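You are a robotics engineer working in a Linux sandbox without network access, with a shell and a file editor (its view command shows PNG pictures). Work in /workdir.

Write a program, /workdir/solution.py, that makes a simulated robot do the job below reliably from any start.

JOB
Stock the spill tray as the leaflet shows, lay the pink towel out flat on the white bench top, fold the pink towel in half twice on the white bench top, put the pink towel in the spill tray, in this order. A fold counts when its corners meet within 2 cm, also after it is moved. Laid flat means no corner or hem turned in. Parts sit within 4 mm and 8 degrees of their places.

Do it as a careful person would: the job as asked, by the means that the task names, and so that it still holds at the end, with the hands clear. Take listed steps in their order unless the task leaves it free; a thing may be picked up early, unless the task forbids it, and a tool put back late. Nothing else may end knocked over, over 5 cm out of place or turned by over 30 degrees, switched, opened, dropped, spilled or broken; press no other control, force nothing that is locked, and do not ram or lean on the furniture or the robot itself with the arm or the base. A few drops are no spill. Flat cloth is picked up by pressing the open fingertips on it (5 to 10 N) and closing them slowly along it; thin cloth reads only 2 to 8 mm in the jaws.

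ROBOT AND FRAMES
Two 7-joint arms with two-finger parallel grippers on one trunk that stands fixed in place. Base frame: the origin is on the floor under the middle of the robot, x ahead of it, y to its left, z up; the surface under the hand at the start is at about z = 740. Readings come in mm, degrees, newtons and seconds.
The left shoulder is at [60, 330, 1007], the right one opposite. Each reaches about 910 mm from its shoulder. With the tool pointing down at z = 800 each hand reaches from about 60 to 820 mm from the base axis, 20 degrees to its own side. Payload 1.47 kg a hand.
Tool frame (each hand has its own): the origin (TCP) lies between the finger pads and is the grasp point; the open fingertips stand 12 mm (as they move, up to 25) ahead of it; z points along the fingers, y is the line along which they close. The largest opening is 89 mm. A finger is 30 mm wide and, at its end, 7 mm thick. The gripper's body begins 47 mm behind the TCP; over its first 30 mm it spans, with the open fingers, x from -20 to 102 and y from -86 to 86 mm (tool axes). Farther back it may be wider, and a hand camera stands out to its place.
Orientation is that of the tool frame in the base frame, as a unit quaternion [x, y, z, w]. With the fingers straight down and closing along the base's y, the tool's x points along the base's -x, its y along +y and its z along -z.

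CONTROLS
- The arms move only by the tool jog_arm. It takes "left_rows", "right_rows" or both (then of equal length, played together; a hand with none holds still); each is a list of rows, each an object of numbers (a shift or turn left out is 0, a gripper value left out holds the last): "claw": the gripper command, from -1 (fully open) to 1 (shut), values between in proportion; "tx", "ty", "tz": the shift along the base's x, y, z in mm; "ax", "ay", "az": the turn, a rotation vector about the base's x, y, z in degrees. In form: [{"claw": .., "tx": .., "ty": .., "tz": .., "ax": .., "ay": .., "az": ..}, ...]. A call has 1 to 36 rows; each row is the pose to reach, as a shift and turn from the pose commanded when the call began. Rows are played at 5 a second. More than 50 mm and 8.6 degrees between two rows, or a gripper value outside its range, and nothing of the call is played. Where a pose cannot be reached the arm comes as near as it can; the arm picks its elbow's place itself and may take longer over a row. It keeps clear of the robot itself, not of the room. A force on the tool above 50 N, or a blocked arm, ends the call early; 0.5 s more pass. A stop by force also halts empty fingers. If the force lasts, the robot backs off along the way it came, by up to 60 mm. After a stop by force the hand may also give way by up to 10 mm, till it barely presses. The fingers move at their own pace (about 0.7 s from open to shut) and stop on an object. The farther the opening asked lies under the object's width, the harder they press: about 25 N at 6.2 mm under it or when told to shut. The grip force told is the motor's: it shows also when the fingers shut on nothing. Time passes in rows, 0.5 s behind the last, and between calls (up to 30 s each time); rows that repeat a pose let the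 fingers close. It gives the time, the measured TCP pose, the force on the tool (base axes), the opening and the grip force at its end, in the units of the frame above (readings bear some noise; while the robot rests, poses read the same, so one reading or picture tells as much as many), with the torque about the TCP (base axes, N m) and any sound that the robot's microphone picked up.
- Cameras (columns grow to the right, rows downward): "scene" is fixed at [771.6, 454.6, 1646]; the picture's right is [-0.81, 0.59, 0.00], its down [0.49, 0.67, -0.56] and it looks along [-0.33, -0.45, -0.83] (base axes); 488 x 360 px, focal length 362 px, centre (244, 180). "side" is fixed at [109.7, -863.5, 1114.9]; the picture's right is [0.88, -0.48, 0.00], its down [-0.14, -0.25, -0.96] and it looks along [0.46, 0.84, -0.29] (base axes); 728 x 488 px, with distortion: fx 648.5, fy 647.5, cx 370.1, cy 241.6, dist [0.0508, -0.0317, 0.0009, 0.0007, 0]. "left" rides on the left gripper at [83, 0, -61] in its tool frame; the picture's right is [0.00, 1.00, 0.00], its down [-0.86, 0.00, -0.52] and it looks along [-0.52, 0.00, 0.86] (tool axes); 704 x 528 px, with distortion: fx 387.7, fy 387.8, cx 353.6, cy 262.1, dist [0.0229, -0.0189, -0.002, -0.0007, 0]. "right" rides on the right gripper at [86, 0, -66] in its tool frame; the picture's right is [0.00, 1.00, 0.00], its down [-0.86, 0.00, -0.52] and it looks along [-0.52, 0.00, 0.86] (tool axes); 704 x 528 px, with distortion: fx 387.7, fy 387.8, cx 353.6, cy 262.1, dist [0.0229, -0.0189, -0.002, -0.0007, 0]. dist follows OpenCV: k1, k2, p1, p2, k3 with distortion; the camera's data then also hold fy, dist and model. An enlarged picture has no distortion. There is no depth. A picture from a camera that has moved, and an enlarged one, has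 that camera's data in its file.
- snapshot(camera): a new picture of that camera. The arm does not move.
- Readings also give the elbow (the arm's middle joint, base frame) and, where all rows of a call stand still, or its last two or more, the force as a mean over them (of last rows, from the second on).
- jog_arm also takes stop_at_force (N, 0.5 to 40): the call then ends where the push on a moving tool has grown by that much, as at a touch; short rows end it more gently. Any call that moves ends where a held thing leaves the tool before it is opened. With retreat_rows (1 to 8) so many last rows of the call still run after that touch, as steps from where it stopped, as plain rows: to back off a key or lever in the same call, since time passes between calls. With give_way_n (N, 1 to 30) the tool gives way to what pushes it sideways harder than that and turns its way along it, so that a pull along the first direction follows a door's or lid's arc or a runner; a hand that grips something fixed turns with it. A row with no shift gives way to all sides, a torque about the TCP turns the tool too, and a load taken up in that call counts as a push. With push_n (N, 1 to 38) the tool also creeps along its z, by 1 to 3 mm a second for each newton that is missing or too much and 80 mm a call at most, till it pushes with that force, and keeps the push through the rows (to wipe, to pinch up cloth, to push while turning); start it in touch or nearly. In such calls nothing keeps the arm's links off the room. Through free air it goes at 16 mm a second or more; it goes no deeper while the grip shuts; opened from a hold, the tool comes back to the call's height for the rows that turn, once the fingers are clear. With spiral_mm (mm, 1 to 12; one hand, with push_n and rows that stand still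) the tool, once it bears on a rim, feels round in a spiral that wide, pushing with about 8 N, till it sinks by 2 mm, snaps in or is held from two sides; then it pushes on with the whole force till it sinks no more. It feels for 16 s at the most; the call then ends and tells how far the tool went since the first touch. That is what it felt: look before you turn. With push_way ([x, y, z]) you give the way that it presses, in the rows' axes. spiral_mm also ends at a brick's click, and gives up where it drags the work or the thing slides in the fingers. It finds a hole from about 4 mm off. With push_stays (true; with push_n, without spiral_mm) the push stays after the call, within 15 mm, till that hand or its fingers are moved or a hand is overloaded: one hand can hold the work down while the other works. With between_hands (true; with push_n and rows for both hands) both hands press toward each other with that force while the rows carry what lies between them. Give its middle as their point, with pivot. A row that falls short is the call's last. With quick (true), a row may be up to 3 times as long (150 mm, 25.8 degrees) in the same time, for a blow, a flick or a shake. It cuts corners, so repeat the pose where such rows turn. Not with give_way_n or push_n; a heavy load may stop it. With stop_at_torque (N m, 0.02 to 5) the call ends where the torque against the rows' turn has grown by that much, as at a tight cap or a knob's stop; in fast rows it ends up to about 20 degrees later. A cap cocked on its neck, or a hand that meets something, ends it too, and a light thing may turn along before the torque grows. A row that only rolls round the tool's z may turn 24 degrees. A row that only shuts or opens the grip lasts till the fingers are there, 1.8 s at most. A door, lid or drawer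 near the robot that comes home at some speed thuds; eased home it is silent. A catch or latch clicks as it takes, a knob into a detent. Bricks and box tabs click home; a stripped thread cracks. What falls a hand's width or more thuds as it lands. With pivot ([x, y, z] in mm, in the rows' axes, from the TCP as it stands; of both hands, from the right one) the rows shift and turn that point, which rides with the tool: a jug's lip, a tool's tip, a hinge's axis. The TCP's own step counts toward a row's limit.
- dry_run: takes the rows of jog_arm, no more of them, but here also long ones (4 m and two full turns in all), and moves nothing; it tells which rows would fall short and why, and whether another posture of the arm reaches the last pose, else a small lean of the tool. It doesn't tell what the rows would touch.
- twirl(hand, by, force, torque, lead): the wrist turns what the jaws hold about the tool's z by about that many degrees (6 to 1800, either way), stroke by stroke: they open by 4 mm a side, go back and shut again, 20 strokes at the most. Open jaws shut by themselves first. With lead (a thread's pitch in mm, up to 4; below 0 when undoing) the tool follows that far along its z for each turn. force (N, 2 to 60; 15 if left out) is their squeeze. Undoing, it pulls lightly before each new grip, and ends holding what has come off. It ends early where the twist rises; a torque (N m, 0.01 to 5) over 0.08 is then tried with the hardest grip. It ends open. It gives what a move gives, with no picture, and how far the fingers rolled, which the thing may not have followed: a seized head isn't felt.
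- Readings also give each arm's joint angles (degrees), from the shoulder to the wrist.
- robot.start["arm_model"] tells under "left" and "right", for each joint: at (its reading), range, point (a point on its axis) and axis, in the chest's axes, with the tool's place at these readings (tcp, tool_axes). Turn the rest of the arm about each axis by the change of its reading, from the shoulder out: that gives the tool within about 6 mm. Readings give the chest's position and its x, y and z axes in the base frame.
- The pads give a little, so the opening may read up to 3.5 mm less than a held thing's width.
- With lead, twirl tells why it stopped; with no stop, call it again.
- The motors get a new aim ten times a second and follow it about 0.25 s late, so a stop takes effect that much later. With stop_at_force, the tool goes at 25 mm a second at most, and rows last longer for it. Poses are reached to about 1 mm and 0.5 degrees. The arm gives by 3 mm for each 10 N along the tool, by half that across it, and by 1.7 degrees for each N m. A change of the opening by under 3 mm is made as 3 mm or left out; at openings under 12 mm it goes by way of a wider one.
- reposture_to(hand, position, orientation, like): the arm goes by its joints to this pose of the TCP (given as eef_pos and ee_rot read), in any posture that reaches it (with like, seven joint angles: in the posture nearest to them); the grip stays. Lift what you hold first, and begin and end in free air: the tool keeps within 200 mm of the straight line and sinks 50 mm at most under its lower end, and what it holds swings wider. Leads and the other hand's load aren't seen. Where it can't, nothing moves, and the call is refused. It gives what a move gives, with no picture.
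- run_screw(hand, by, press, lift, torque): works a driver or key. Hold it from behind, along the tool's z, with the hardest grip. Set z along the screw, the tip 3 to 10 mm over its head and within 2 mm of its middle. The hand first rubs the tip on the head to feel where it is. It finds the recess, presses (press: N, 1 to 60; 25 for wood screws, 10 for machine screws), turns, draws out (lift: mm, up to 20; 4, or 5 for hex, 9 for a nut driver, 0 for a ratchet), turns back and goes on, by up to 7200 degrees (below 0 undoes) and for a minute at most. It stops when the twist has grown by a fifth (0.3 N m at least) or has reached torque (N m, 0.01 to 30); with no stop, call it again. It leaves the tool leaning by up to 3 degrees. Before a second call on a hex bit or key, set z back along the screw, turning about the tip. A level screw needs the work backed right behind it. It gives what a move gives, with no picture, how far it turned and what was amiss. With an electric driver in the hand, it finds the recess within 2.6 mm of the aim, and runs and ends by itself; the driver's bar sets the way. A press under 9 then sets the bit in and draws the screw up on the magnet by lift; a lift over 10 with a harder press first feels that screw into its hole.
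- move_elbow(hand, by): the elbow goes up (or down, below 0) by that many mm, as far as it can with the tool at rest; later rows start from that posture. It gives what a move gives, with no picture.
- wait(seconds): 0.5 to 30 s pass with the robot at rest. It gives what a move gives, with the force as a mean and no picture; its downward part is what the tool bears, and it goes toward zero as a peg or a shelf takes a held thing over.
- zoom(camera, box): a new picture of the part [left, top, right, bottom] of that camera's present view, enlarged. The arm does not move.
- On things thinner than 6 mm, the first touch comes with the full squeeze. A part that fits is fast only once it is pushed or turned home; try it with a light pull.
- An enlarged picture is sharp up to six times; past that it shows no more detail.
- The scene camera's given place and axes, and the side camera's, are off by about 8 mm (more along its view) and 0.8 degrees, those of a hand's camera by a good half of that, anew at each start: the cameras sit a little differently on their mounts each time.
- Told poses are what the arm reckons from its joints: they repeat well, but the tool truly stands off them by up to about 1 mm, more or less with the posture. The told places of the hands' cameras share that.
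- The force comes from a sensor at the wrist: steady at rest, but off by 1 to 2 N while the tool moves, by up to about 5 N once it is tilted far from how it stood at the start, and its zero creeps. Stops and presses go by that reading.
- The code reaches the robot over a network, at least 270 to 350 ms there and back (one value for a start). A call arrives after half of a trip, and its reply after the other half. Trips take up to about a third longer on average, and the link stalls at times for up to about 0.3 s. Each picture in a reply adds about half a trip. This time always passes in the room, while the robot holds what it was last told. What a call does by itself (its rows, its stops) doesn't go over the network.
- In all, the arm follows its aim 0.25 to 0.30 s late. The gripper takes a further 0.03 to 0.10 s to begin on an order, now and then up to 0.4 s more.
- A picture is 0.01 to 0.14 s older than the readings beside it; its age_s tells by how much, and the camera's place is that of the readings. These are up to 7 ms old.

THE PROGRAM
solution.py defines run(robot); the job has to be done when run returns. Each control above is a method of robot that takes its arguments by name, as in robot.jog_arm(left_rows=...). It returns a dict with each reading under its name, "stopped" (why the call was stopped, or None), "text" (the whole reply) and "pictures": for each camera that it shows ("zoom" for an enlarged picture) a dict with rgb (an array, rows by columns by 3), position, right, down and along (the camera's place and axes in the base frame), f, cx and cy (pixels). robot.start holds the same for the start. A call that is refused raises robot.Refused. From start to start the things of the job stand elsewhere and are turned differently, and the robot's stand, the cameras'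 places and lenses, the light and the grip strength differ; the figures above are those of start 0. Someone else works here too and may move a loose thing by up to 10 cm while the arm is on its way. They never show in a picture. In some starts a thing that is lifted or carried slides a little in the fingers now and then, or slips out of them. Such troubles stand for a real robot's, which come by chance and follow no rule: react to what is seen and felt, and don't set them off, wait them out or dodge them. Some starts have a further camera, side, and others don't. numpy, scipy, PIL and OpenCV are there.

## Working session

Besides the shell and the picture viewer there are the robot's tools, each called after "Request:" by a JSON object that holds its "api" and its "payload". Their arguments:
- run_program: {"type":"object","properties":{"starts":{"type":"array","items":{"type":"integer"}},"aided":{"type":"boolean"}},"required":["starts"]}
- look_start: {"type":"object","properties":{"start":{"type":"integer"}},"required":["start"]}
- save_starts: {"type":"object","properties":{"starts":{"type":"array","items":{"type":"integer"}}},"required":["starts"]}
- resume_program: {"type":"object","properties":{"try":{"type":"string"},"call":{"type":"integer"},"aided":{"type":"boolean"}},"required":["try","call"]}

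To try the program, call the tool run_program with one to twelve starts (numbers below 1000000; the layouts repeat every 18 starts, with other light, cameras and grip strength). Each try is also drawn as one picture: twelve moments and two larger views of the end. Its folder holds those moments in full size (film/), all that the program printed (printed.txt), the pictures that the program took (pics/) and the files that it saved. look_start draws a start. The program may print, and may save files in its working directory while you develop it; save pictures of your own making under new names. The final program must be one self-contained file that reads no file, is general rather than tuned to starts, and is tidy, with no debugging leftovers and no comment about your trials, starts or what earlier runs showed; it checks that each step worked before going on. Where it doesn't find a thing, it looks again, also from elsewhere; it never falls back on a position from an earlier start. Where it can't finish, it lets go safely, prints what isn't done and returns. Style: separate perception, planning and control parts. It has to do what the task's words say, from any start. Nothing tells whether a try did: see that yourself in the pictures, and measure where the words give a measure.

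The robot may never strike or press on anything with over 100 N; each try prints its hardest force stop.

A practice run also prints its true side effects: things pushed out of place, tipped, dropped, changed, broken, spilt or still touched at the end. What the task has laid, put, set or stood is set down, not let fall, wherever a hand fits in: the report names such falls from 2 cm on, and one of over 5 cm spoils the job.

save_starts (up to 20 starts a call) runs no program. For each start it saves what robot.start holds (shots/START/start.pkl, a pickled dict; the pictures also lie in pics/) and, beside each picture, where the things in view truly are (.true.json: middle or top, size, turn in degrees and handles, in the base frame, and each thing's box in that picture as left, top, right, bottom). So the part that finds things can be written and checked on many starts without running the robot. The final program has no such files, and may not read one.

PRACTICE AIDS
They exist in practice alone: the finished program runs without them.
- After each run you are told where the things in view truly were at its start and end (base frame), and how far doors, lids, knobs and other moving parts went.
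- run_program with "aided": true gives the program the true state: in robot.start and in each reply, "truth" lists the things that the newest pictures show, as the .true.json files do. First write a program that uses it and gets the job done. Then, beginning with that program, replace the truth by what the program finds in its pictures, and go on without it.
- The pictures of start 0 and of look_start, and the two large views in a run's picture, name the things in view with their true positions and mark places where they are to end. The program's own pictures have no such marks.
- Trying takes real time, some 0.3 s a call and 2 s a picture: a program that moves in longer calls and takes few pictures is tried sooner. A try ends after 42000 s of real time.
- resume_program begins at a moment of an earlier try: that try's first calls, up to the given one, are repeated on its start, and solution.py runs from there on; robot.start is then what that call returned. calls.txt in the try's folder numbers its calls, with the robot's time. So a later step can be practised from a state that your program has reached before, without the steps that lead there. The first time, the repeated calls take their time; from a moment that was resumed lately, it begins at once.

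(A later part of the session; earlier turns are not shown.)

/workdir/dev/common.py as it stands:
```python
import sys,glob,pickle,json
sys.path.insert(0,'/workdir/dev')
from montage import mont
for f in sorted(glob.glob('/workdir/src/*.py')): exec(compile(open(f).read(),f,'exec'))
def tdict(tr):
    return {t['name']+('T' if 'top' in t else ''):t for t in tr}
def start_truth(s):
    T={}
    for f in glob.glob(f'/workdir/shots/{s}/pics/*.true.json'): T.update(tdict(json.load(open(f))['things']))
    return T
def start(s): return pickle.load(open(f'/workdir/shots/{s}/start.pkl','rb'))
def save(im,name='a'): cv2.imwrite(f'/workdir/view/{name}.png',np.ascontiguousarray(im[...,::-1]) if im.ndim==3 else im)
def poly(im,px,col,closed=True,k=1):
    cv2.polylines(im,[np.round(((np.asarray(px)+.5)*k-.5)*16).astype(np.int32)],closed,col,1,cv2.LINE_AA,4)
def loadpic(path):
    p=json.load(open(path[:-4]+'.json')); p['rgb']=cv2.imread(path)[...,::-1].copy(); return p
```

```bash
cd /workdir && cat dev/cv4.py && cat dev/W.json && cat dev/st.py && cat dev/x_loop.py
```

```text
exec(open('/workdir/dev/st.py').read())
import time,os
P=dict(px=0.5,fine=0.25,m0=0.02,leg=10.,past=6.,lam=0.6,tol=1,kap=14.,half=2.4,ts=0.3,chroma=1.5,blur=0.45,strip=1.3,sep=3.5,pmin=-60,pmax=61,open=2.5,yaw=20,n=1500,lo=0.,hi=1.,low=0.03,stiff=0.25,only=None,align=0)
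NW=36
class EdgeMap:
    def __init__(self,view,point,window=None):
        self.view=view; mm=view.pixel_size(point); self.k=mm/P['px']; self.point=point; self.off=np.zeros(2)
        im=np.log(cv2.resize(view.rgb,None,fx=2*self.k,fy=2*self.k,interpolation=cv2.INTER_AREA).astype(np.float32)+12); mm=P['px']/2
        im=cv2.transform(im,np.eye(3)*P['chroma']+(1-P['chroma'])/3); im=cv2.GaussianBlur(im,(0,0),P['fine']/mm)
        gx,gy=(cv2.Sobel(im,-1,*o,scale=1/8/mm) for o in((1,0),(0,1))); w=np.ones((1,3))/3
        T=cv2.GaussianBlur(np.dstack([cv2.transform(gx*gx-gy*gy,w),cv2.transform(2*gx*gy,w)]),(0,0),P['ts']/mm)
        m=np.hypot(T[...,0],T[...,1])**.5; n=int(P['open']/mm)|1
        m=cv2.morphologyEx(m,cv2.MORPH_TOPHAT,cv2.getStructuringElement(cv2.MORPH_ELLIPSE,(n,n)))
        small=lambda a:cv2.resize(a,(im.shape[1]//2,im.shape[0]//2),interpolation=cv2.INTER_AREA)
        self.cloth=pink=small(towel_mask(view)); self.pink=cv2.dilate(pink,np.ones((int(4.5/P['px'])|1,)*2))
        self.clear=np.ones(pink.shape,np.float32) if window is None else cv2.fillPoly(np.zeros(pink.shape,np.float32),[self.cells(window)],1)
        self.clear[[0,-1]]=0; self.clear[:,[0,-1]]=0
        g=small(im.mean(2)); self.shade=g-(np.percentile(g[pink>0],70) if pink.any() else 0)
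        self.e=e=small(m*m/(m*m+P['m0']**2))*cv2.dilate(pink,np.ones((int(10/P['px'])|1,)*2))*self.clear; T=small(T); th=np.arctan2(T[...,1],T[...,0])
        self.E=np.array([cv2.dilate(e*np.exp(-P['kap']*(1+np.cos(th-np.float32(4*np.pi*j/NW)))/2),np.ones((2*P['tol']+1,)*2)) for j in range(NW//2)])
    def cells(self,p): return np.round((self.view.project(p)+.5)*self.k-.5+self.off).astype(np.int32)
    def index(self,p):
        q=self.cells(p); return np.ravel_multi_index((q[...,1],q[...,0]),self.e.shape,mode='clip')
    def sector(self,D):
        dp=self.view.project(self.point+D)-self.view.project(self.point); return np.round(np.arctan2(dp[...,1],dp[...,0])/(2*np.pi)*NW).astype(int)%NW
    def along(self,p,D): return self.E.reshape(18,-1)[self.sector(D)%18,self.index(p)]
    def legs(self): return np.dstack([cv2.filter2D(self.E[j%18],-1,KERN[j]) for j in range(NW)]).reshape(-1,NW)
def kernels():
    n=int(P['leg']/P['px']); Y,X=np.mgrid[-n-1:n+2,-n-1:n+2]*P['px']; out=[]
    for a in np.arange(NW)*2*np.pi/NW:
        u,v=X*np.cos(a)+Y*np.sin(a),Y*np.cos(a)-X*np.sin(a); w=np.exp(-.5*(v/P['blur'])**2)
        A,B=w*((u>0.3)&(u<P['leg'])),w*((u<-1.5)&(u>-P['past'])); out.append((A/A.sum()-P['lam']*B/B.sum()).astype(np.float32))
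    return out
STEPS=np.array([-5.,-3.5,-2,1,2.5,4,6,8,10])
FACE=np.array([(2.5,2.5),(6,2.5),(2.5,6),(6,6),(10,3),(3,10)])
class Stack:
    def __init__(s,d):
        global KERN; KERN=kernels(); H=P['half']
        way=d['way']; side=across(way)*np.sign(d['out']@across(way)); tray=d['kind'].startswith('tray'); s.z0=z0=740+4*tray; window=None
        if tray: t=d['things']['spill tray']; window=at_height(Place(np.array(t['centre'][:2]),t['yaw']).to_base(rectangle(WELL_SIZE,WELL_CENTRE)),772.)
        g=np.stack(np.meshgrid(np.arange(-42,22.),np.arange(-42,22.),np.arange(3,44.),indexing='ij'),-1).reshape(-1,3); g=g[g.sum(1)%2==0]
        pts=g@np.array([[*way,0],[*side,0],[0,0,1]])+[*d['xy'],z0]; mid=at_height(d['xy']-8*(way+side),z0+12)
        s.maps=maps=[EdgeMap(v,mid,window) for v in d['views'] if P['only'] is None or P['only'](wrap(bearing(v.position-mid)-bearing(way+side)),np.degrees(np.arcsin(unit(v.position-mid)[2])))]
        for m in maps:
            if unit(m.view.position-mid)[2]>0.85: pts=pts[(m.pink>=m.clear).flat[m.index(pts)]]
        s.D=D=np.array([[at_height(heading(p)[0]*(turn2(yaw)@-w),heading(p)[1]) for yaw in np.linspace(-1,1,5)*P['yaw'] for p in range(P['pmin'],P['pmax'],15)] for w in(way,side)])
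        S=np.hstack([(R:=m.legs())[m.index(pts-H*UP)]+R[m.index(pts+H*UP)] for m in maps])@np.vstack([np.eye(NW,dtype=np.float32)[:,m.sector(D).ravel()] for m in maps])
        S=S.reshape(len(pts),2,-1)/np.float32(2*len(maps))-(P['low']*np.abs(D[...,2])).astype(np.float32); S[pts[:,2,None,None]+10*D[...,2]<z0+2]=-1
        B=S.argmax(-1); S=S.max(-1); V=.7*S.min(1)+.3*S.max(1); o=np.argsort(-V); fl=pts[o,2]==z0+3
        k=np.r_[o[~fl][:P['n']],o[fl][:P['n']//3]]; s.pts=pts=pts[k]; s.V=V[k]; s.L=L=D[[0,1],B[k]]
        n=np.cross(L[:,0],L[:,1]); n/=np.linalg.norm(n,axis=1,keepdims=True)*np.sign(n[:,2:]); s.n=n
        E=pts[:,None,None,None]+L[:,:,None,None]*STEPS[:,None]+n[:,None,None,None]*np.array([-H,H])[:,None,None]
        band=pts[:,None,None]+L[:,:,None]*STEPS[4:,None]; face=(pts+H*n)[:,None]+FACE@L; post=pts[:,None]+n[:,None]*np.array([-1.,0,1])[:,None]
        s.iE=[m.index(E) for m in maps]; s.iB=[m.index(band) for m in maps]; s.iF=[m.index(face) for m in maps]; s.iP=[m.index(post) for m in maps]
        s.eE=np.array([m.along(E,L[:,:,None,None]) for m in maps]); s.eP=np.array([m.along(post,n[:,None]) for m in maps])
        get=lambda a,I:np.array([getattr(m,a).flat[i] for m,i in zip(maps,I)],np.float32)
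        s.eB,s.eF,s.cF,s.sB,s.sF=get('e',s.iB),get('e',s.iF),get('cloth',s.iF),get('shade',s.iB),get('shade',s.iF)
        s.wide=np.array([-(L[:,::-1]@unit(m.view.position-mid))>0.45 for m in maps])
    def trace(s,i):
        legs=[]
        for l in(0,1):
            u=s.L[i,l]; line=[s.pts[i]+8*u]
            for _ in range(6):
                p=line[-1]+s.D[l][:,None,None]*np.arange(2,13.,2)[:,None]+np.array([-1,1])[:,None,None]*P['half']*UP
                u=s.D[l][np.argmax(np.mean([m.along(p,s.D[l][:,None,None]) for m in s.maps],(0,2,3))+P['stiff']*s.D[l]@u)]; line.append(line[-1]+8*u)
            legs.append(line)
        return np.array(legs[0][::-1]+[s.pts[i]]+legs[1])
    def features(s,found):
        H=P['half']; Hs=[]; Xs=[]
        for m in s.maps:
            h=np.where(m.clear>0,0,9999).astype(np.float32); x=np.zeros(h.shape,np.float32)
            for i,line in found:
                for dz in(-H,H): h=np.maximum(h,cv2.fillPoly(np.zeros_like(h),[m.cells(np.vstack([line,line[0]+line[-1]-s.pts[i]])+dz*UP)],float(s.pts[i,2])))
                cv2.polylines(x,[m.cells(line+dz*UP) for dz in(-H,H)],False,1,int(round(2*P['strip']/P['px'])))
            Hs.append(h); Xs.append(x)
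        z=s.pts[:,2].astype(np.float32); vis=lambda I:np.array([(h.flat[i].T<z+1.5).T for h,i in zip(Hs,I)],np.float32); new=lambda I:1-np.array([x.flat[i] for x,i in zip(Xs,I)])
        vE,nE=vis(s.iE),new(s.iE); vB=vis(s.iB)*s.wide[...,None]; vF=vis(s.iF); F={}
        own=(s.eE*vE*nE).mean(0); shared=(s.eE*(1-nE)).mean(0); hid=(s.eE*nE*(1-vE)).mean(0); seen=(vE*nE).mean(0)
        for e,name in enumerate(('bot','top')):
            for a,b,part in((0,3,'past'),(3,6,'near'),(6,9,'far')): F[name+part]=own[:,:,e,a:b].mean((1,2))
        F['minleg']=own[...,3:].mean((2,3)).min(1); F['minedge']=own[...,3:].mean((1,3)).min(1); F['maxpast']=own[...,:3].mean((2,3)).max(1)
        for a,b,part in((0,3,'past'),(3,6,'near'),(6,9,'far')):
            F['shared'+part]=shared[...,a:b].mean((1,2,3)); F['hid'+part]=hid[...,a:b].mean((1,2,3)); F['seen'+part]=seen[...,a:b].mean((1,2,3))
        F['post']=(s.eP*vis(s.iP)).mean((0,2)); F['band']=(s.eB*vB).mean((0,2,3)); F['face']=(s.eF*vF*new(s.iF)).mean((0,2)); F['bare']=((1-s.cF)*vF).mean((0,2))
        F['bshade']=(s.sB*vB).mean((0,2,3)); F['bdark']=(np.minimum(s.sB+.6,0)*vB).mean((0,2,3)); F['fshade']=(s.sF*vF).mean((0,2)); F['V']=s.V; F['tilt']=1-s.n[:,2]; F['skew']=np.abs((s.L[:,0]*s.L[:,1]).sum(1))
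        floor=(z==s.z0+3)*1.; C=s.pts[[i for i,_ in found]]; has=bool(len(C)) and C[:,2].min()<s.z0+5
        F['floor']=floor*(not has); F['floorlast']=floor*(not has and len(found)==3); F['floor2']=floor*has
        dist=np.linalg.norm(s.pts[:,None,:2]-C[:,:2],axis=2).min(1) if len(C) else 0*z; F['dist']=dist/20
        F['close']=np.exp(-(np.linalg.norm(s.pts[:,None]-C,axis=2).min(1)/4.5)**2) if len(C) else 0*z
        return F
def truth(d): return d['true'][np.linalg.norm(d['true'][:,:2]-d['xy'],axis=1)<(100 if d['kind']=='strip' else 999)]
def spread(c): c=np.array(c)[:,:2]; return np.linalg.norm(c[:,None]-c,axis=2).max()
def score(F,W): return sum(W[k]*F[k] for k in W)
def one(a):
    f,W,teach=a; d=load(f); t=time.time(); T=truth(d); s=Stack(d); res=[]
    E=np.linalg.norm((s.pts[:,None]-T)*[1,1,.8],axis=2); rounds=[]
    found=[]; left=list(range(len(T))); cache={}
    feats=lambda found:cache.get(k:=tuple(i for i,_ in found)) or cache.setdefault(k,s.features(found))
    while teach and left:
        F=feats(found); good=E[:,left].min(1)<2.8
        if not good.any(): break
        rounds.append(({k:np.float32(v) for k,v in F.items()},good)); i=np.argmax(np.where(good,score(F,W),-99)); left.pop(E[i,left].argmin()); found.append((i,s.trace(i)))
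    found=[]; txt=''; vs=[]
    for _ in T:
        V=score(feats(found),W); i=V.argmax(); found.append((i,s.trace(i))); vs.append(V[i])
        e=np.linalg.norm(d['true']-s.pts[i],axis=1); h=np.linalg.norm((d['true']-s.pts[i])[:,:2],axis=1)
        txt+=' %s%d'%('ABCD'[e.argmin()] if e.min()<4 else 'abcd'[h.argmin()] if h.min()<4 else '_',V[i])
    C=s.pts[[i for i,_ in found]]; rec=max(np.mean(np.clip(1.6-np.linalg.norm((C[list(q)]-T)*[1,1,.5],axis=1)/4,0,1)) for q in itertools.permutations(range(len(T))))
    return d['name']+' v%d'%len(s.maps)+txt+' M %.0f/%.0f'%(spread(C),spread(T))+' nocand '*int((E.min(0)>2.8).any())+''.join('ABCD'[k] for k in np.flatnonzero(E.min(0)>2.8)),rec,spread(C),spread(T),time.time()-t,rounds
def run(fs,W,teach=False):
    from multiprocessing import Pool; cv2.setNumThreads(1)
    with Pool(2) as p: return p.map(one,[(f,W,teach) for f in fs],1)
def summary(R):
    a=np.array([r[1:5] for r in R]); e=np.minimum(a[:,1],30)-np.minimum(a[:,2],30); return 'recall %.3f |err| %.2f under>3 %d over>3 %d of %d, %.1fs'%(a[:,0].mean(),np.abs(e).mean(),(e<-3).sum(),(e>3).sum(),len(e),a[:,3].mean())
def train(rounds,keys=None,reg=0.003):
    from scipy.optimize import minimize; from scipy.special import logsumexp,softmax
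    keys=keys or list(rounds[0][0]); X=[(np.array([F[k] for k in keys]).T,g) for F,g in rounds]
    def f(w):
        L=reg*w@w; G=2*reg*w
        for x,g in X: v=x@w; L+=logsumexp(v)-logsumexp(v[g]); G=G+softmax(v)@x-softmax(v[g])@x[g]
        return L,G
    r=minimize(f,np.zeros(len(keys)),jac=True,method='L-BFGS-B',options=dict(maxiter=80)); return dict(zip(keys,map(float,r.x.round(1)))),r.fun/len(X),np.mean([g[np.argmax(x@r.x)] for x,g in X])
if __name__=='__main__' and sys.argv[0].endswith('cv4.py'):
    fs=stacks(*[a for a in sys.argv[2:] if '=' not in a]); P0=dict(P); W=json.load(open('/workdir/dev/W.json')) if os.path.exists('/workdir/dev/W.json') else {'V':30}
    for var in [a for a in sys.argv[2:] if '=' in a] or ['']:
        P.update(P0); P.update(eval('dict(%s)'%var)); R=run(fs,W,sys.argv[1]=='train'); print(var,summary(R),flush=True)
        if sys.argv[1]=='train':
            rounds=[x for r in R for x in r[5]]; W1,*q=train(rounds); print(len(rounds),np.round(q,3).tolist())
            if not var: print(W1); json.dump(W1,open('/workdir/dev/W.json','w')); pickle.dump(rounds,open('/workdir/stacks/rounds','wb'))
        elif not var: print('\n'.join(r[0] for r in R if r[1]<0.85))
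{"botpast": 2.7, "botnear": 18.8, "botfar": 2.1, "toppast": 6.9, "topnear": 14.7, "topfar": 8.1, "minleg": 18.4, "minedge": 0.3, "maxpast": -5.2, "sharedpast": -1.0, "hidpast": -3.3, "seenpast": 3.0, "sharednear": 3.0, "hidnear": -0.6, "seennear": -23.2, "sharedfar": -15.6, "hidfar": -3.0, "seenfar": 1.2, "post": 9.9, "band": -5.4, "face": 6.1, "bare": -3.6, "bshade": -6.8, "bdark": -3.9, "fshade": 3.7, "V": 17.8, "tilt": 3.3, "skew": 0.6, "floor": 4.0, "floorlast": 3.6, "floor2": -0.3, "dist": -2.5, "close": -11.5}exec(open('/workdir/dev/common.py').read())
np.set_printoptions(precision=1,suppress=True,linewidth=170)
def stacks(*pats): return sorted(f for p in pats for f in glob.glob('/workdir/stacks/'+p+'.pkl'))
def load(f):
    d=pickle.load(open(f,'rb')); d['name']=f.split('/')[-1][:-4]; h=d['hand']
    d['views']=[View(p,w,m,Pose.from_axes(np.array(r[h+'_eef_pos']),Rotation.from_quat(r[h+'_ee_rot']).as_matrix(),0),89.) for p,w,m,r in d['views']]; return d
def marked(v,pts,size=330,more=(),crop=0.7,centre=None):
    im=v.rgb[...,::-1].copy(); h,w=im.shape[:2]; c=v.project(np.mean(pts,0) if centre is None else centre); r=50*crop/v.pixel_size(pts[0]); k=size/(2*r)
    M=np.array([[-k,0,size/2+k*c[0]],[0,-k,size/2+k*c[1]]]); im=cv2.warpAffine(im,M,(size,size),flags=cv2.INTER_AREA)
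    for j,p in enumerate(v.project(pts)@M[:,:2].T+M[:,2]):
        p=tuple(int(x) for x in p); cv2.circle(im,p,2,(255,0,0),-1); cv2.putText(im,str(j+1),(p[0]+5,p[1]),0,0.45,(255,0,0),1)
    for p in more: cv2.circle(im,tuple(int(x) for x in v.project(p)@M[:,:2].T+M[:,2]),6,(0,255,0),1)
    return im
if __name__=='__main__' and len(sys.argv)>1 and sys.argv[0].endswith('st.py'):
    ims=[]
    for f in stacks(*sys.argv[1:]):
        d=load(f); print(d['name'],d['views'][0].rgb.shape,(d['true']-d['true'][0]).tolist()); ims+=[marked(v,d['true'],400) for v in d['views']]
    cv2.imwrite('/workdir/view/a.png',mont(ims,5))
def record(spy,w,f,cloth,kind):
    for xy in f.loose_corners(cloth) if f.folds==2 else cloth.side_facing(-f.fold_faces)[:2]:
        way=-f.fold_faces; out=unit(way+across(way)*np.sign((xy-cloth.middle)@across(way))); p=at_height(xy-10*out,742+6*f.folds+4*kind.startswith('tray'))
        hand,poses=inspection(Room(w.world),p,out); w.park(OTHER[hand]); w.swing_over(hand,poses[0]); n=0; PAR['s']=PAR.get('s',0)+1
        for pose in poses if f.folds==2 else poses[::2]:
            r=w.rig.move(hand,pose,opening=89); v=w.rig.look_closely(hand,p,50)
            if r: print('  peer move',r,hand,pose.pos.round(),round(pose.yaw),pose.lean.round())
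            if v is not None: n+=1; spy.data.pop(-2); spy.data[-1].update(kind=kind,stack=PAR['s'],xy=xy,out=out,way=way,order=list(ORDER),outline=cloth.outline,cycle=PAR['n'],hand=hand)
        print('  [%d] recorded'%spy.n,kind,hand,n,len(poses)); w.rise(hand)
def rubs(spy,w,f,rng,n,random):
    rig=w.rig; way=-f.fold_faces; A=np.array([way,across(way)]).T; first=True
    for _ in range(n):
        c=corners(spy)[ORDER]; push=float(rng.choice([1.5,3,6,10])); inset=float(rng.choice([16,30,45]))
        v=c[0,:2]-c[1:,:2].mean(0) if push<3 else c[:3,:2].mean(0)-c[3,:2]
        v=14*(heading(bearing(way)+90*rng.integers(4)) if random else unit(v)); xy=c[3,:2]-inset*unit(way+across(way))
        if np.abs(c[:,:2]-c[0,:2]).max()>45 or outside_by(w.world.well,np.array([xy,xy+v])).max()>-22: print('  no rub'); return
        yaw=min((wound('right',xy,bearing(way)+t) for t in(-45,135)),key=lambda y:abs(y-middle_yaw('right',xy)))
        p=Pose(at_height(xy,744+32+25),yaw)
        if not Room(w.world).fits({'right':[p.at_z(778),p.at_z(778).shifted(v)]},0.,gap=3): print('  no room to rub'); return
        if first: w.swing_over('right',p); first=False
        rig.move('right',p.shifted(40*UP),p,opening=0,speed=150); z0=rig.force('right')[2]; pn=max(push+z0,1)
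        rig.press(['right'],[0]*14,pn); h=rig.pose('right').pos[2]-769
        rig.call('jog_arm',push_n=pn,right_rows=[dict(tx=float(v[0]*s),ty=float(v[1]*s)) for s in np.linspace(0,1,9)[1:]]); F=rig.force('right')
        rig.move('right',rig.pose('right').shifted(60*UP),speed=60); rig.look('right'); d=corners(spy)[ORDER]
        print('  RUB',dict(push=push,inset=inset,z0=round(float(z0),1),h=round(h),F=round(float(F[2]),1),v=(v@A).round().tolist(),before=((c[:,:2]-c[0,:2])@A).round().tolist(),moved=((d-c)[:,:2]@A).round().tolist(),z=[(x[:,2]-747).tolist() for x in(c,d)]))
PAR={'n':0}
def cycle(spy,w,f,vary,seconds):
    H=f.hands; G=f.finish.__func__.__globals__; rng=np.random.default_rng(int(abs(w.world.tray.xy[0])*1000))
    while time.time()-spy.t0<seconds:
        cloth=H.observe(f.folds or 0)
        if f.folds: f.notes=[(c,SURE) for c in f.loose_corners(cloth)]
        was=f.folds
        if was==1 and cloth.is_doubled and H.misses==0: record(spy,w,f,cloth,'strip'); cloth=H.observe(1)
        if f.folds is None or not cloth.has_folds(f.folds): f.folds=0 if cloth.has_folds(0) else None
        if was and not f.folds: print('  REJECTED',was)
        if f.folds==2:
            w.world.tray=w.find_tray(); intray=outside_by(w.world.well,cloth.middle)[0]<0
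            if H.misses==0: record(spy,w,f,cloth,'tray' if intray else 'bench')
            if intray:
                rubs(spy,w,f,rng,3,False); cloth=H.observe(2); record(spy,w,f,cloth,'tray2'); rubs(spy,w,f,rng,3,True); cloth=H.observe(2); f.folds=None
        if f.folds==0 and H.misses==0: PAR['n']+=1; print('PAR',PAR['n'],vary(G,rng))
        room=Room(w.world)
        try:
            step={0:f.fold_once,1:f.fold_again,2:f.put_in_tray}.get(f.folds)
            if step is None or not step(room,cloth):
                if step: print('  NO PLAN',f.folds)
                f.folds=None; f.spread(room,cloth)
        except (Mishap,spy.Refused) as e: print('  MISHAP',e,traceback.extract_tb(e.__traceback__)[-1].name); f.recover(room)
        except (KeyError,IndexError,ValueError): traceback.print_exc(file=__import__('sys').stdout); f.recover(room)
def run(robot):
    import sys; sys.stdout=open('log.txt','w',buffering=1)
    spy=Spy(robot); w=Worker(spy); spy.rig=w.rig
    try:
        do_stock(spy,w); print('TOWEL from',spy.n); spy.data=[]; f=Folder(w); trace_towel(spy,w,f); cycle(spy,w,f,vary,SECONDS)
    except Exception: traceback.print_exc(file=sys.stdout)
    spy.dump()
```

```bash
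cd /workdir && cat src/e_cloth.py src/m_control.py src/p_bench.py
```

```text
# ======================================================================================
# Perception: the towel
# ======================================================================================

OUTLINE_STEP = 2.0
# Size and allowed misfit of the towel when flat, folded once and folded twice.
TOWEL_SHAPES = (((TOWEL_LONG, TOWEL_SHORT), (13.0, 16.0, 20.0)),
                ((TOWEL_LONG, TOWEL_SHORT / 2), (20.0, 18.0, 26.0)),
                ((TOWEL_LONG / 2 - 6, TOWEL_SHORT / 2), (36.0, 22.0, 30.0)))


@dataclass(frozen=True)
class Tip:
    """A spot where the towel's outline juts out. doubt is the log of the odds against its being a bare corner."""
    xy: np.ndarray
    inward: np.ndarray
    doubt: float


@dataclass(frozen=True)
class Cloth:
    """The towel's outline from above, evenly spaced and anticlockwise; seen is False where it may go on unseen."""
    outline: np.ndarray
    seen: np.ndarray
    view: View

    @property
    def is_whole(self):
        return self.seen.mean() > 0.985

    @property
    def middle(self):
        return middle_of(self.outline)

    @property
    def cover(self):
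        return area_of(self.outline) / (TOWEL_LONG * TOWEL_SHORT)

    @property
    def is_doubled(self):
        """Whether it lies roughly as if folded, so that what looks like one corner is two or four."""
        return any(np.all(np.less(self.misfit(size), (50, 26, 60))) for size, _ in TOWEL_SHAPES[1:])

    def tips(self):
        before, after = (np.degrees(np.arctan2(*(np.roll(self.outline, steps, 0) - self.outline).T[::-1]))
                         for steps in (14, -14))
        angles = (before - after) % 360
        peaks = (angles < 140) & (angles == ndimage.minimum_filter1d(angles, 25, mode="wrap")) & self.seen
        return [Tip(self.outline[k], heading(after[k] + angles[k] / 2), self.doubt_at(k)) for k in np.flatnonzero(peaks)]

    def doubt_at(self, index):
        """A corner is square and sharp, and the cloth about it is smooth; a fold's end is blunt, round or creased."""
        legs = [np.take(self.outline, index + side * np.arange(3, 14), 0, mode="wrap") - self.outline[index]
                for side in (-1, 1)]
        (first, first_foot), (second, second_foot) = (np.polyfit(np.arange(len(leg)), leg, 1) for leg in legs)
        angle = (bearing(first) - bearing(second)) % 360
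        if not 65 < angle < 150:
            return -0.3 if angle < 90 else 8.0
        meeting = first_foot + first * np.linalg.solve(np.array([first, -second]).T, second_foot - first_foot)[0]
        roundness = np.linalg.norm(self.outline - self.outline[index] - meeting, axis=1).min() * np.tan(np.radians(angle / 2))
        return float(1.0 + 0.084 * max(angle - 90, 0) + 1.05 * min(roundness, 12)
                     + 1.4 * np.log(creasing(self.view, self.outline[index])))

    def corners(self):
        """Its four outermost points, anticlockwise, the first two being the ends of a long side."""
        box = cv2.boxPoints(cv2.minAreaRect(self.outline.astype(np.float32)))
        along = unit(max(box[1] - box[0], box[2] - box[1], key=norm))
        return self.outline[np.argmax(self.outline @ (rectangle((2, 2)) @ [along, across(along)]).T, 0)]

    def misfit(self, size):
        """By how much it differs from a rectangle of this size: in its sides, its straightness and its diagonals."""
        corners = self.corners()
        sides = np.linalg.norm(np.roll(corners, -1, 0) - corners, axis=1)
        return (np.abs(sides - np.tile(size, 2)).max(), np.abs(outside_by(corners, self.outline)).max(),
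                abs(norm(corners[0] - corners[2]) - norm(corners[1] - corners[3])))

    def has_folds(self, count):
        """Whether it has the shape of the towel lying flat, or folded in half so many times."""
        size, slack = TOWEL_SHAPES[count]
        if count == 0 and (self.cover < 0.96 or sum(tip.doubt < 3.2 for tip in self.tips()) < 4):
            return False
        return bool(np.all(np.less(self.misfit(size), slack)))

    def side_facing(self, way):
        """The corners, beginning with the ends of the side that faces that way."""
        turns = [np.roll(self.corners(), -k, 0) for k in range(4)]
        return max(turns, key=lambda corners: unit(corners[0] + corners[1] - corners[2] - corners[3]) @ way)

    def straight_side(self, way, spare=45.0):
        """The ends of the side that faces that way, on the line of its middle part: raised corners seem to jut out."""
        first, last = self.side_facing(way)[:2]
        axes, length = np.array([unit(last - first), across(unit(last - first))]), norm(last - first)
        along, inward = axes @ (self.outline - first).T
        middle = (along > spare) & (along < length - spare) & (inward < 40)
        line = np.polyfit(along[middle], inward[middle], 1)
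        return [first + np.array([end, np.polyval(line, end)]) @ axes for end in (0.0, length)]

    def edge_near(self, xy, outward):
        """The point of the outline that lies on the line through xy in that direction."""
        offsets = self.outline - xy
        near = (np.abs(offsets @ across(outward)) < 12) & (np.abs(offsets @ outward) < 45)
        return xy + outward * (np.median(offsets[near] @ outward) if near.any() else 0.0)

    def shift_from(self, earlier, around, most=14):
        """How far the outline around a spot lies from an earlier one; None if it is not the same there."""
        points = self.outline[self.seen & (np.linalg.norm(self.outline - around, axis=1) < 110)]
        if len(points) < 25:
            return None
        shifts = LevelMap((-most - 2,) * 2, (most + 3,) * 2, 1.0).points.reshape(-1, 2)
        misses = np.minimum(cKDTree(earlier.outline).query(points[None] - shifts[:, None])[0], 10).mean(1)
        best = np.argmin(misses + 0.02 * np.linalg.norm(shifts, axis=1))
        return shifts[best] if misses[best] < 5.5 and norm(shifts[best]) < most else None


def towel_mask(view):
    mask = cv2.morphologyEx(tint_mask(view, PINK).astype(np.uint8), cv2.MORPH_OPEN, np.ones((2, 2)))
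    return cv2.morphologyEx(mask, cv2.MORPH_CLOSE, np.ones((3, 3)))


def creasing(view, xy, radius=22.0):
    """How steeply the towel's shade changes about this spot."""
    if not hasattr(view, "creases"):
        shade = np.log(cv2.GaussianBlur(view.rgb.sum(2, dtype=np.float32), (0, 0), 1.0) + 10)
        rows, columns = np.nonzero(cv2.erode(towel_mask(view), np.ones((7, 7))))
        view.creases = np.stack([columns, rows], 1), np.hypot(*np.gradient(shade))[rows, columns]
    pixels, slopes = view.creases
    point = at_height(xy, BENCH_Z + TOWEL_LAYER)
    near = np.linalg.norm(pixels - view.project(point), axis=1) < radius / view.pixel_size(point)
    return max(np.percentile(slopes[near], 95), 0.004) if near.sum() > 10 else 0.06


def spot_cloth(view, thickness=TOWEL_LAYER, level=BENCH_Z):
    """The towel in a picture, or None. Its outline is the foot of its near edges and the top of its far ones."""
    contours = cv2.findContours(towel_mask(view), cv2.RETR_EXTERNAL, cv2.CHAIN_APPROX_NONE)[0]
    if not contours:
        return None
    pixels = max(contours, key=cv2.contourArea)[:, 0].astype(float)
    feet, tops = (view.on_level(pixels, level + z)[:, :2] for z in (TOWEL_LAYER / 2, thickness - TOWEL_LAYER / 2))
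    if not 50 ** 2 < area_of(feet) < 1000 ** 2:
        return None
    onward = ndimage.gaussian_filter1d(feet, 4, axis=0, order=1, mode="wrap")
    points = np.where(((across(onward.T).T * (feet - view.position[:2])).sum(1) < 0)[:, None], tops, feet)
    points = ndimage.gaussian_filter1d(points, 1, axis=0, mode="wrap")
    lengths = np.cumsum(np.linalg.norm(points - np.roll(points, 1, 0), axis=1))
    x, y, seen = (np.interp(np.arange(0, lengths[-1], OUTLINE_STEP), lengths, values, period=lengths[-1])
                  for values in (*points.T, clear_pixels(view, pixels, 2)))
    return Cloth(np.stack([x, y], 1), seen > 0.99, view)

# ======================================================================================
# Control
# ======================================================================================

FULL_OPENING = 89.0
ROWS_PER_SECOND = 5.0
ROWS_PER_CALL = 36
TURN_PER_ROW = 8.0
TURN_PER_CALL = 140.0
FELL_SHORT = "the arm fell short"


def claw_for(opening):
    return float(np.clip(1 - 2 * opening / FULL_OPENING, -1, 1))


class Rig:
    """The robot's arms, grippers and cameras, in terms of poses and views."""

    def __init__(self, robot):
        self.robot = robot
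        self.reading = robot.start
        self.mounts = {hand: np.zeros(6) for hand in HANDS}
        self.whites = {}

    def call(self, control, **arguments):
        reply = getattr(self.robot, control)(**arguments)
        if "left_eef_pos" in reply:
            self.reading = reply
        return reply

    def pose(self, hand):
        pos = np.array(self.reading[f"{hand}_eef_pos"], float)
        axes = Rotation.from_quat(self.reading[f"{hand}_ee_rot"]).as_matrix()
        forearm = bearing(pos - self.reading[f"{hand}_elbow"])
        wound = forearm + SIDE[hand] * (self.reading[f"{hand}_joint angles"][6] + 180.0)
        return Pose.from_axes(pos, axes, wound)

    def opening(self, hand):
        return self.reading[f"{hand}_opening"]

    def is_gripping(self, hand):
        return self.reading[f"{hand}_gripper_force"] > 5 and self.opening(hand) > 1

    def force(self, hand):
        return np.array(self.reading.get(f"{hand}_mean force", self.reading[f"{hand}_ft_force"]), float)

    def look(self, camera):
        picture = self.call("snapshot", camera=camera)["pictures"][camera]
        white = self.whites.setdefault(camera, white_of(picture["rgb"]))
        if camera in HANDS:
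            return View(picture, white, self.mounts[camera], self.pose(camera), self.opening(camera))
        return View(picture, white)

    def look_closely(self, hand, point, half):
        """An enlarged picture of what lies within so far of a point, or None if that is out of view."""
        view = self.look(hand)
        pixel, reach = view.project(point), half / view.pixel_size(point)
        if not view.shows(pixel, reach / 2):
            return None
        box = np.clip(np.append(pixel - reach, pixel + reach), 0, view.rgb.shape[1::-1] * 2)
        picture = self.call("zoom", camera=hand, box=[int(edge) for edge in box])["pictures"]["zoom"]
        return View(picture, view.white, view.mount, view.hand_pose, view.opening)

    @staticmethod
    def row(start, pose, opening=None):
        turn = np.degrees(Rotation.from_matrix(pose.axes @ start.axes.T).as_rotvec())
        row = dict(zip(("tx", "ty", "tz", "ax", "ay", "az"), map(float, np.append(pose.pos - start.pos, turn))))
        if opening is not None:
            row["claw"] = claw_for(opening)
        return row

    def follow(self, paths, speed=220.0, openings=None, **options):
        """Take one or both hands through their waypoints, in step. Returns why it stopped early, or None."""
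        openings = openings or {}
        last = {hand: self.pose(hand) for hand in paths}
        steps = []
        for waypoints in zip(*paths.values()):
            goal = dict(zip(paths, waypoints))
            count = max(rows_between(last[hand], goal[hand], speed) for hand in paths)
            steps += [{h: last[h].toward(goal[h], (k + 1) / count) for h in paths} for k in range(count)]
            last = goal
        while steps:
            start = {hand: self.pose(hand) for hand in paths}
            count = 1
            while count < min(len(steps), ROWS_PER_CALL) and all(
                    turn_between(start[h], steps[count][h]) < TURN_PER_CALL for h in paths):
                count += 1
            rows = {f"{h}_rows": [self.row(start[h], step[h], openings.get(h)) for step in steps[:count]]
                    for h in paths}
            stopped = self.call("jog_arm", **rows, **options)["stopped"]
            if stopped:
                return stopped
            if not all(self.is_at(hand, steps[count - 1][hand], 12.0) for hand in paths):
                return FELL_SHORT
            steps = steps[count:]
        return None

    def move(self, hand, *waypoints, opening=None, **options):
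        return self.follow({hand: waypoints}, openings={hand: opening}, **options)

    def play(self, paths, openings, repeat=1):
        """Go through poses that lie close together, each with its own opening and for so many rows."""
        self.call("jog_arm", **{f"{hand}_rows": [self.row(self.pose(hand), pose, opening)
                                                 for pose, opening in zip(poses, openings) for _ in range(repeat)]
                                for hand, poses in paths.items()})

    def settle(self, hand, pose, tolerance=0.4):
        """Go the last little way to a pose."""
        for _ in range(2):
            if norm(self.pose(hand).pos - pose.pos) > tolerance:
                self.move(hand, pose, pose)

    def is_at(self, hand, pose, tolerance=6.0):
        now = self.pose(hand)
        return norm(now.pos - pose.pos) < tolerance and turn_between(now, pose) < 4

    def grip(self, openings):
        self.call("jog_arm", **{f"{hand}_rows": [{"claw": claw_for(opening)}] * 2 for hand, opening in openings.items()})

    def open_slowly(self, hands, opening):
        self.call("jog_arm", **{f"{hand}_rows": [{"claw": claw_for(step)} for step in np.linspace(
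            min(self.opening(hand) + 10, opening), opening, 5)] for hand in hands})

    def press(self, hands, openings, push, drifts=None):
        """Keep these hands pushing along their fingers while they go through the openings.
        A hand's drift is its level shift for each millimetre that it has opened. True if a hand was overloaded."""
        def row(hand, opening):
            shift = max(opening - self.opening(hand), 0.0) * drifts[hand] if drifts else np.zeros(2)
            return {"claw": claw_for(opening), "tx": float(shift[0]), "ty": float(shift[1])}

        rows = {f"{hand}_rows": [row(hand, step) for step in openings] for hand in hands}
        return "limit" in (self.call("jog_arm", push_n=push, **rows)["stopped"] or "")

    def reposture(self, hand, pose, elbow_out=False):
        """Go by the joints, into the posture with the elbow up and the forearm untwisted; or with the elbow a little
        to the side, from where the arm can stretch across the bench without the shoulder coming to its stop."""
        outward = bearing(pose.pos - SHOULDER[hand])
        like = np.array([-SIDE[hand] * outward, -15, 0, 110, 0, 85, SIDE[hand] * (pose.yaw - outward) - 180])
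        if elbow_out:
            like += [-75, 35, 80, 0, -20, 0, 15]
        try:
            self.call("reposture_to", hand=hand, position=[float(v) for v in pose.pos], like=[float(v) for v in like],
                      orientation=[float(v) for v in Rotation.from_matrix(pose.axes).as_quat()])
        except self.robot.Refused:
            self.move(hand, pose)


def rows_between(first, second, speed):
    turns = Rotation.from_matrix([first.toward(second, share).axes for share in np.linspace(0, 1, 13)])
    fastest = 12 * np.degrees((turns[1:] * turns[:-1].inv()).magnitude().max())
    return int(np.ceil(max(norm(second.pos - first.pos) * ROWS_PER_SECOND / speed, fastest / TURN_PER_ROW, 1.0)))


# ======================================================================================
# The job: getting about and looking round
# ======================================================================================

def parking(hand):
    return Pose(np.array([340.0, 480.0 * SIDE[hand], HIGH_Z]), 200.0 * SIDE[hand])


class Worker:
    """Joins the rig and what is known of the bench."""

    def __init__(self, robot):
        self.rig = Rig(robot)
        self.world = World()

    def go(self, hand, goal, opening=None, load=None, but=()):
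        """Take a hand to a pose, clear of all that is known. Returns why it stopped early, or None."""
        self.park(OTHER[hand])
        if load is None and self.rig.pose(hand).pos[2] > HIGH_Z - 10:
            self.swing_over(hand, goal)
        for last_try in (False, True):
            waypoints = route(hand, self.rig.pose(hand), goal, self.world, max(opening or 0.0, self.rig.opening(hand)),
                              load, but)
            stopped = self.rig.move(hand, *waypoints, opening=opening, speed=220.0 if load is None else 110.0)
            if stopped != FELL_SHORT or last_try:
                return stopped
            self.swing_over(hand, goal)

    def swing_over(self, hand, goal, elbow_out=False):
        """Come to high above a pose, in the arm's easiest posture."""
        self.rise(hand)
        self.rig.reposture(hand, drawn_in(hand, goal.at_z(max(HIGH_Z, goal.pos[2]))), elbow_out)

    def rise(self, hand):
        pose = self.rig.pose(hand)
        if pose.pos[2] < HIGH_Z - 10:
            self.rig.move(hand, drawn_in(hand, pose.at_z(min(pose.pos[2] + 100, HIGH_Z))),
                          drawn_in(hand, pose.at_z(HIGH_Z)))

    def park(self, hand):
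        if not self.rig.is_at(hand, parking(hand)):
            self.rise(hand)
            self.rig.reposture(hand, parking(hand))

    def look_from_above(self, hand, pose):
        self.park(OTHER[hand])
        self.rise(hand)
        if self.rig.is_at(hand, parking(hand)) or self.rig.move(hand, pose, opening=FULL_OPENING):
            self.rig.reposture(hand, pose)
        if self.rig.opening(hand) < FULL_OPENING - 5:
            self.rig.grip({hand: FULL_OPENING})
        return self.rig.look(hand)

    def find_tray(self):
        """The tray's rough place, seen from above; the scene camera tells where to look first."""
        hint = self.world.tray or spot_tray(self.rig.look("scene"))
        spots = ([hint.xy] if hint else []) + [np.array([480.0, y]) for y in (-300.0, -30.0, -560.0)]
        for _ in range(7):
            xy = spots.pop(0) if spots else np.array([480.0, -300.0])
            middle = at_height(xy, TRAY_TOP)
            view = self.look_from_above("right", viewing("right", middle, 430, middle_yaw("right", middle), slant=25))
            tray = spot_tray(view)
            if tray is not None and norm(tray.xy - xy) < 50:
                return fit_tray([view], tray, hiding=replace(self.world, tray=tray).stocked_solids())[0]
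            if tray is not None:
                spots.insert(0, tray.xy)
        raise Trouble("the tray was not found")

    def calibrate_right(self):
        """See the tray from all round with the right hand, which gives its place and the camera's mount."""
        for _ in range(3):
            tray = self.find_tray()
            middle = at_height(tray.xy, TRAY_TOP)
            views = [self.look_from_above("right", viewing("right", middle, height,
                                                           middle_yaw("right", middle) + turn, aside, slant))
                     for turn, height, aside, slant in ((-125, 420, 110, 20), (-45, 350, -90, 18),
                                                        (45, 430, -120, 24), (125, 350, 90, 18))]
            places = [place for place in (spot_tray(view, tray) for view in views) if place is not None]
            if len(places) < 3:
                continue
            rough = Place(np.median([p.xy for p in places], 0),
                          tray.yaw + np.median([wrap(p.yaw - tray.yaw) for p in places]))
            tray, mount, share = fit_tray(views, rough, free_mount=True)
            if share > 0.5:
                self.world.tray, self.rig.mounts["right"] = tray, mount
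                return views
        raise Trouble("the tray could not be measured")

    def calibrate_left(self):
        """The left camera's mount, from the tray's known place."""
        middle = at_height(self.world.tray.xy, TRAY_TOP)
        views = [self.look_from_above("left", aiming("left", middle + shift, middle, twist, slant))
                 for shift, twist, slant in (([-30, 260, 330], 22, 20), ([-90, 170, 290], -22, 20))]
        rough = spot_tray(views[-1], self.world.tray)
        if rough is not None and norm(rough.xy - self.world.tray.xy) < 22:
            _, mount, share = fit_tray(views, self.world.tray, place_doubt=0.0, free_mount=True)
            if share > 0.45:
                self.rig.mounts["left"] = mount
                return views
        return None

    def survey(self):
        """Calibrate the hand cameras and find everything on the bench."""
        for hand in HANDS:
            self.park(hand)
        for _ in range(3):
            views = self.calibrate_right()
            more = self.calibrate_left()
            if more:
                break
        else:
            raise Trouble("the left camera could not be calibrated")
        views += more + self.sweep("left") + [self.rig.look("scene")]
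        self.world.leaflet = spot_leaflet(views, self.world.tray)
        self.world.front_x = spot_front_edge(views[:-1], self.world.tray)
        if self.world.leaflet is None or self.world.front_x is None:
            raise Trouble("the leaflet or the bench's edge was not found")
        self.note_things(views)

    def sweep(self, hand):
        """Pictures of a hand's half of the bench."""
        views = []
        for y in (170.0, 460.0):
            pos = np.array([540.0, SIDE[hand] * y, 1130.0])
            views.append(self.look_from_above(hand, drawn_in(hand, Pose(pos, SIDE[hand] * 270.0))))
        return views

    def note_things(self, views, items=KIT, fallen=False):
        """Take the towel and these items to be where most of the pictures agree that they are."""
        world = self.world
        cloths = [cloth for cloth in map(spot_cloth, views) if cloth is not None and cloth.is_whole]
        if cloths:
            world.towel = hull_of(cloths[0].outline)
        for item in items:
            votes = [(score ** 3 * (1.0 if view.hand_pose else 0.5), index, frame) for index, view in enumerate(views)
                     for score, frame in spot_item(view, item, world.levels_at, fallen)[:3] if score > 0.55]
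            support = [weight + sum({i: w for w, i, f in reversed(votes) if norm(f.pos - frame.pos) < 40}.values())
                       for weight, _, frame in votes]
            if votes:
                world.loose[item] = votes[int(np.argmax(support))][2]
```

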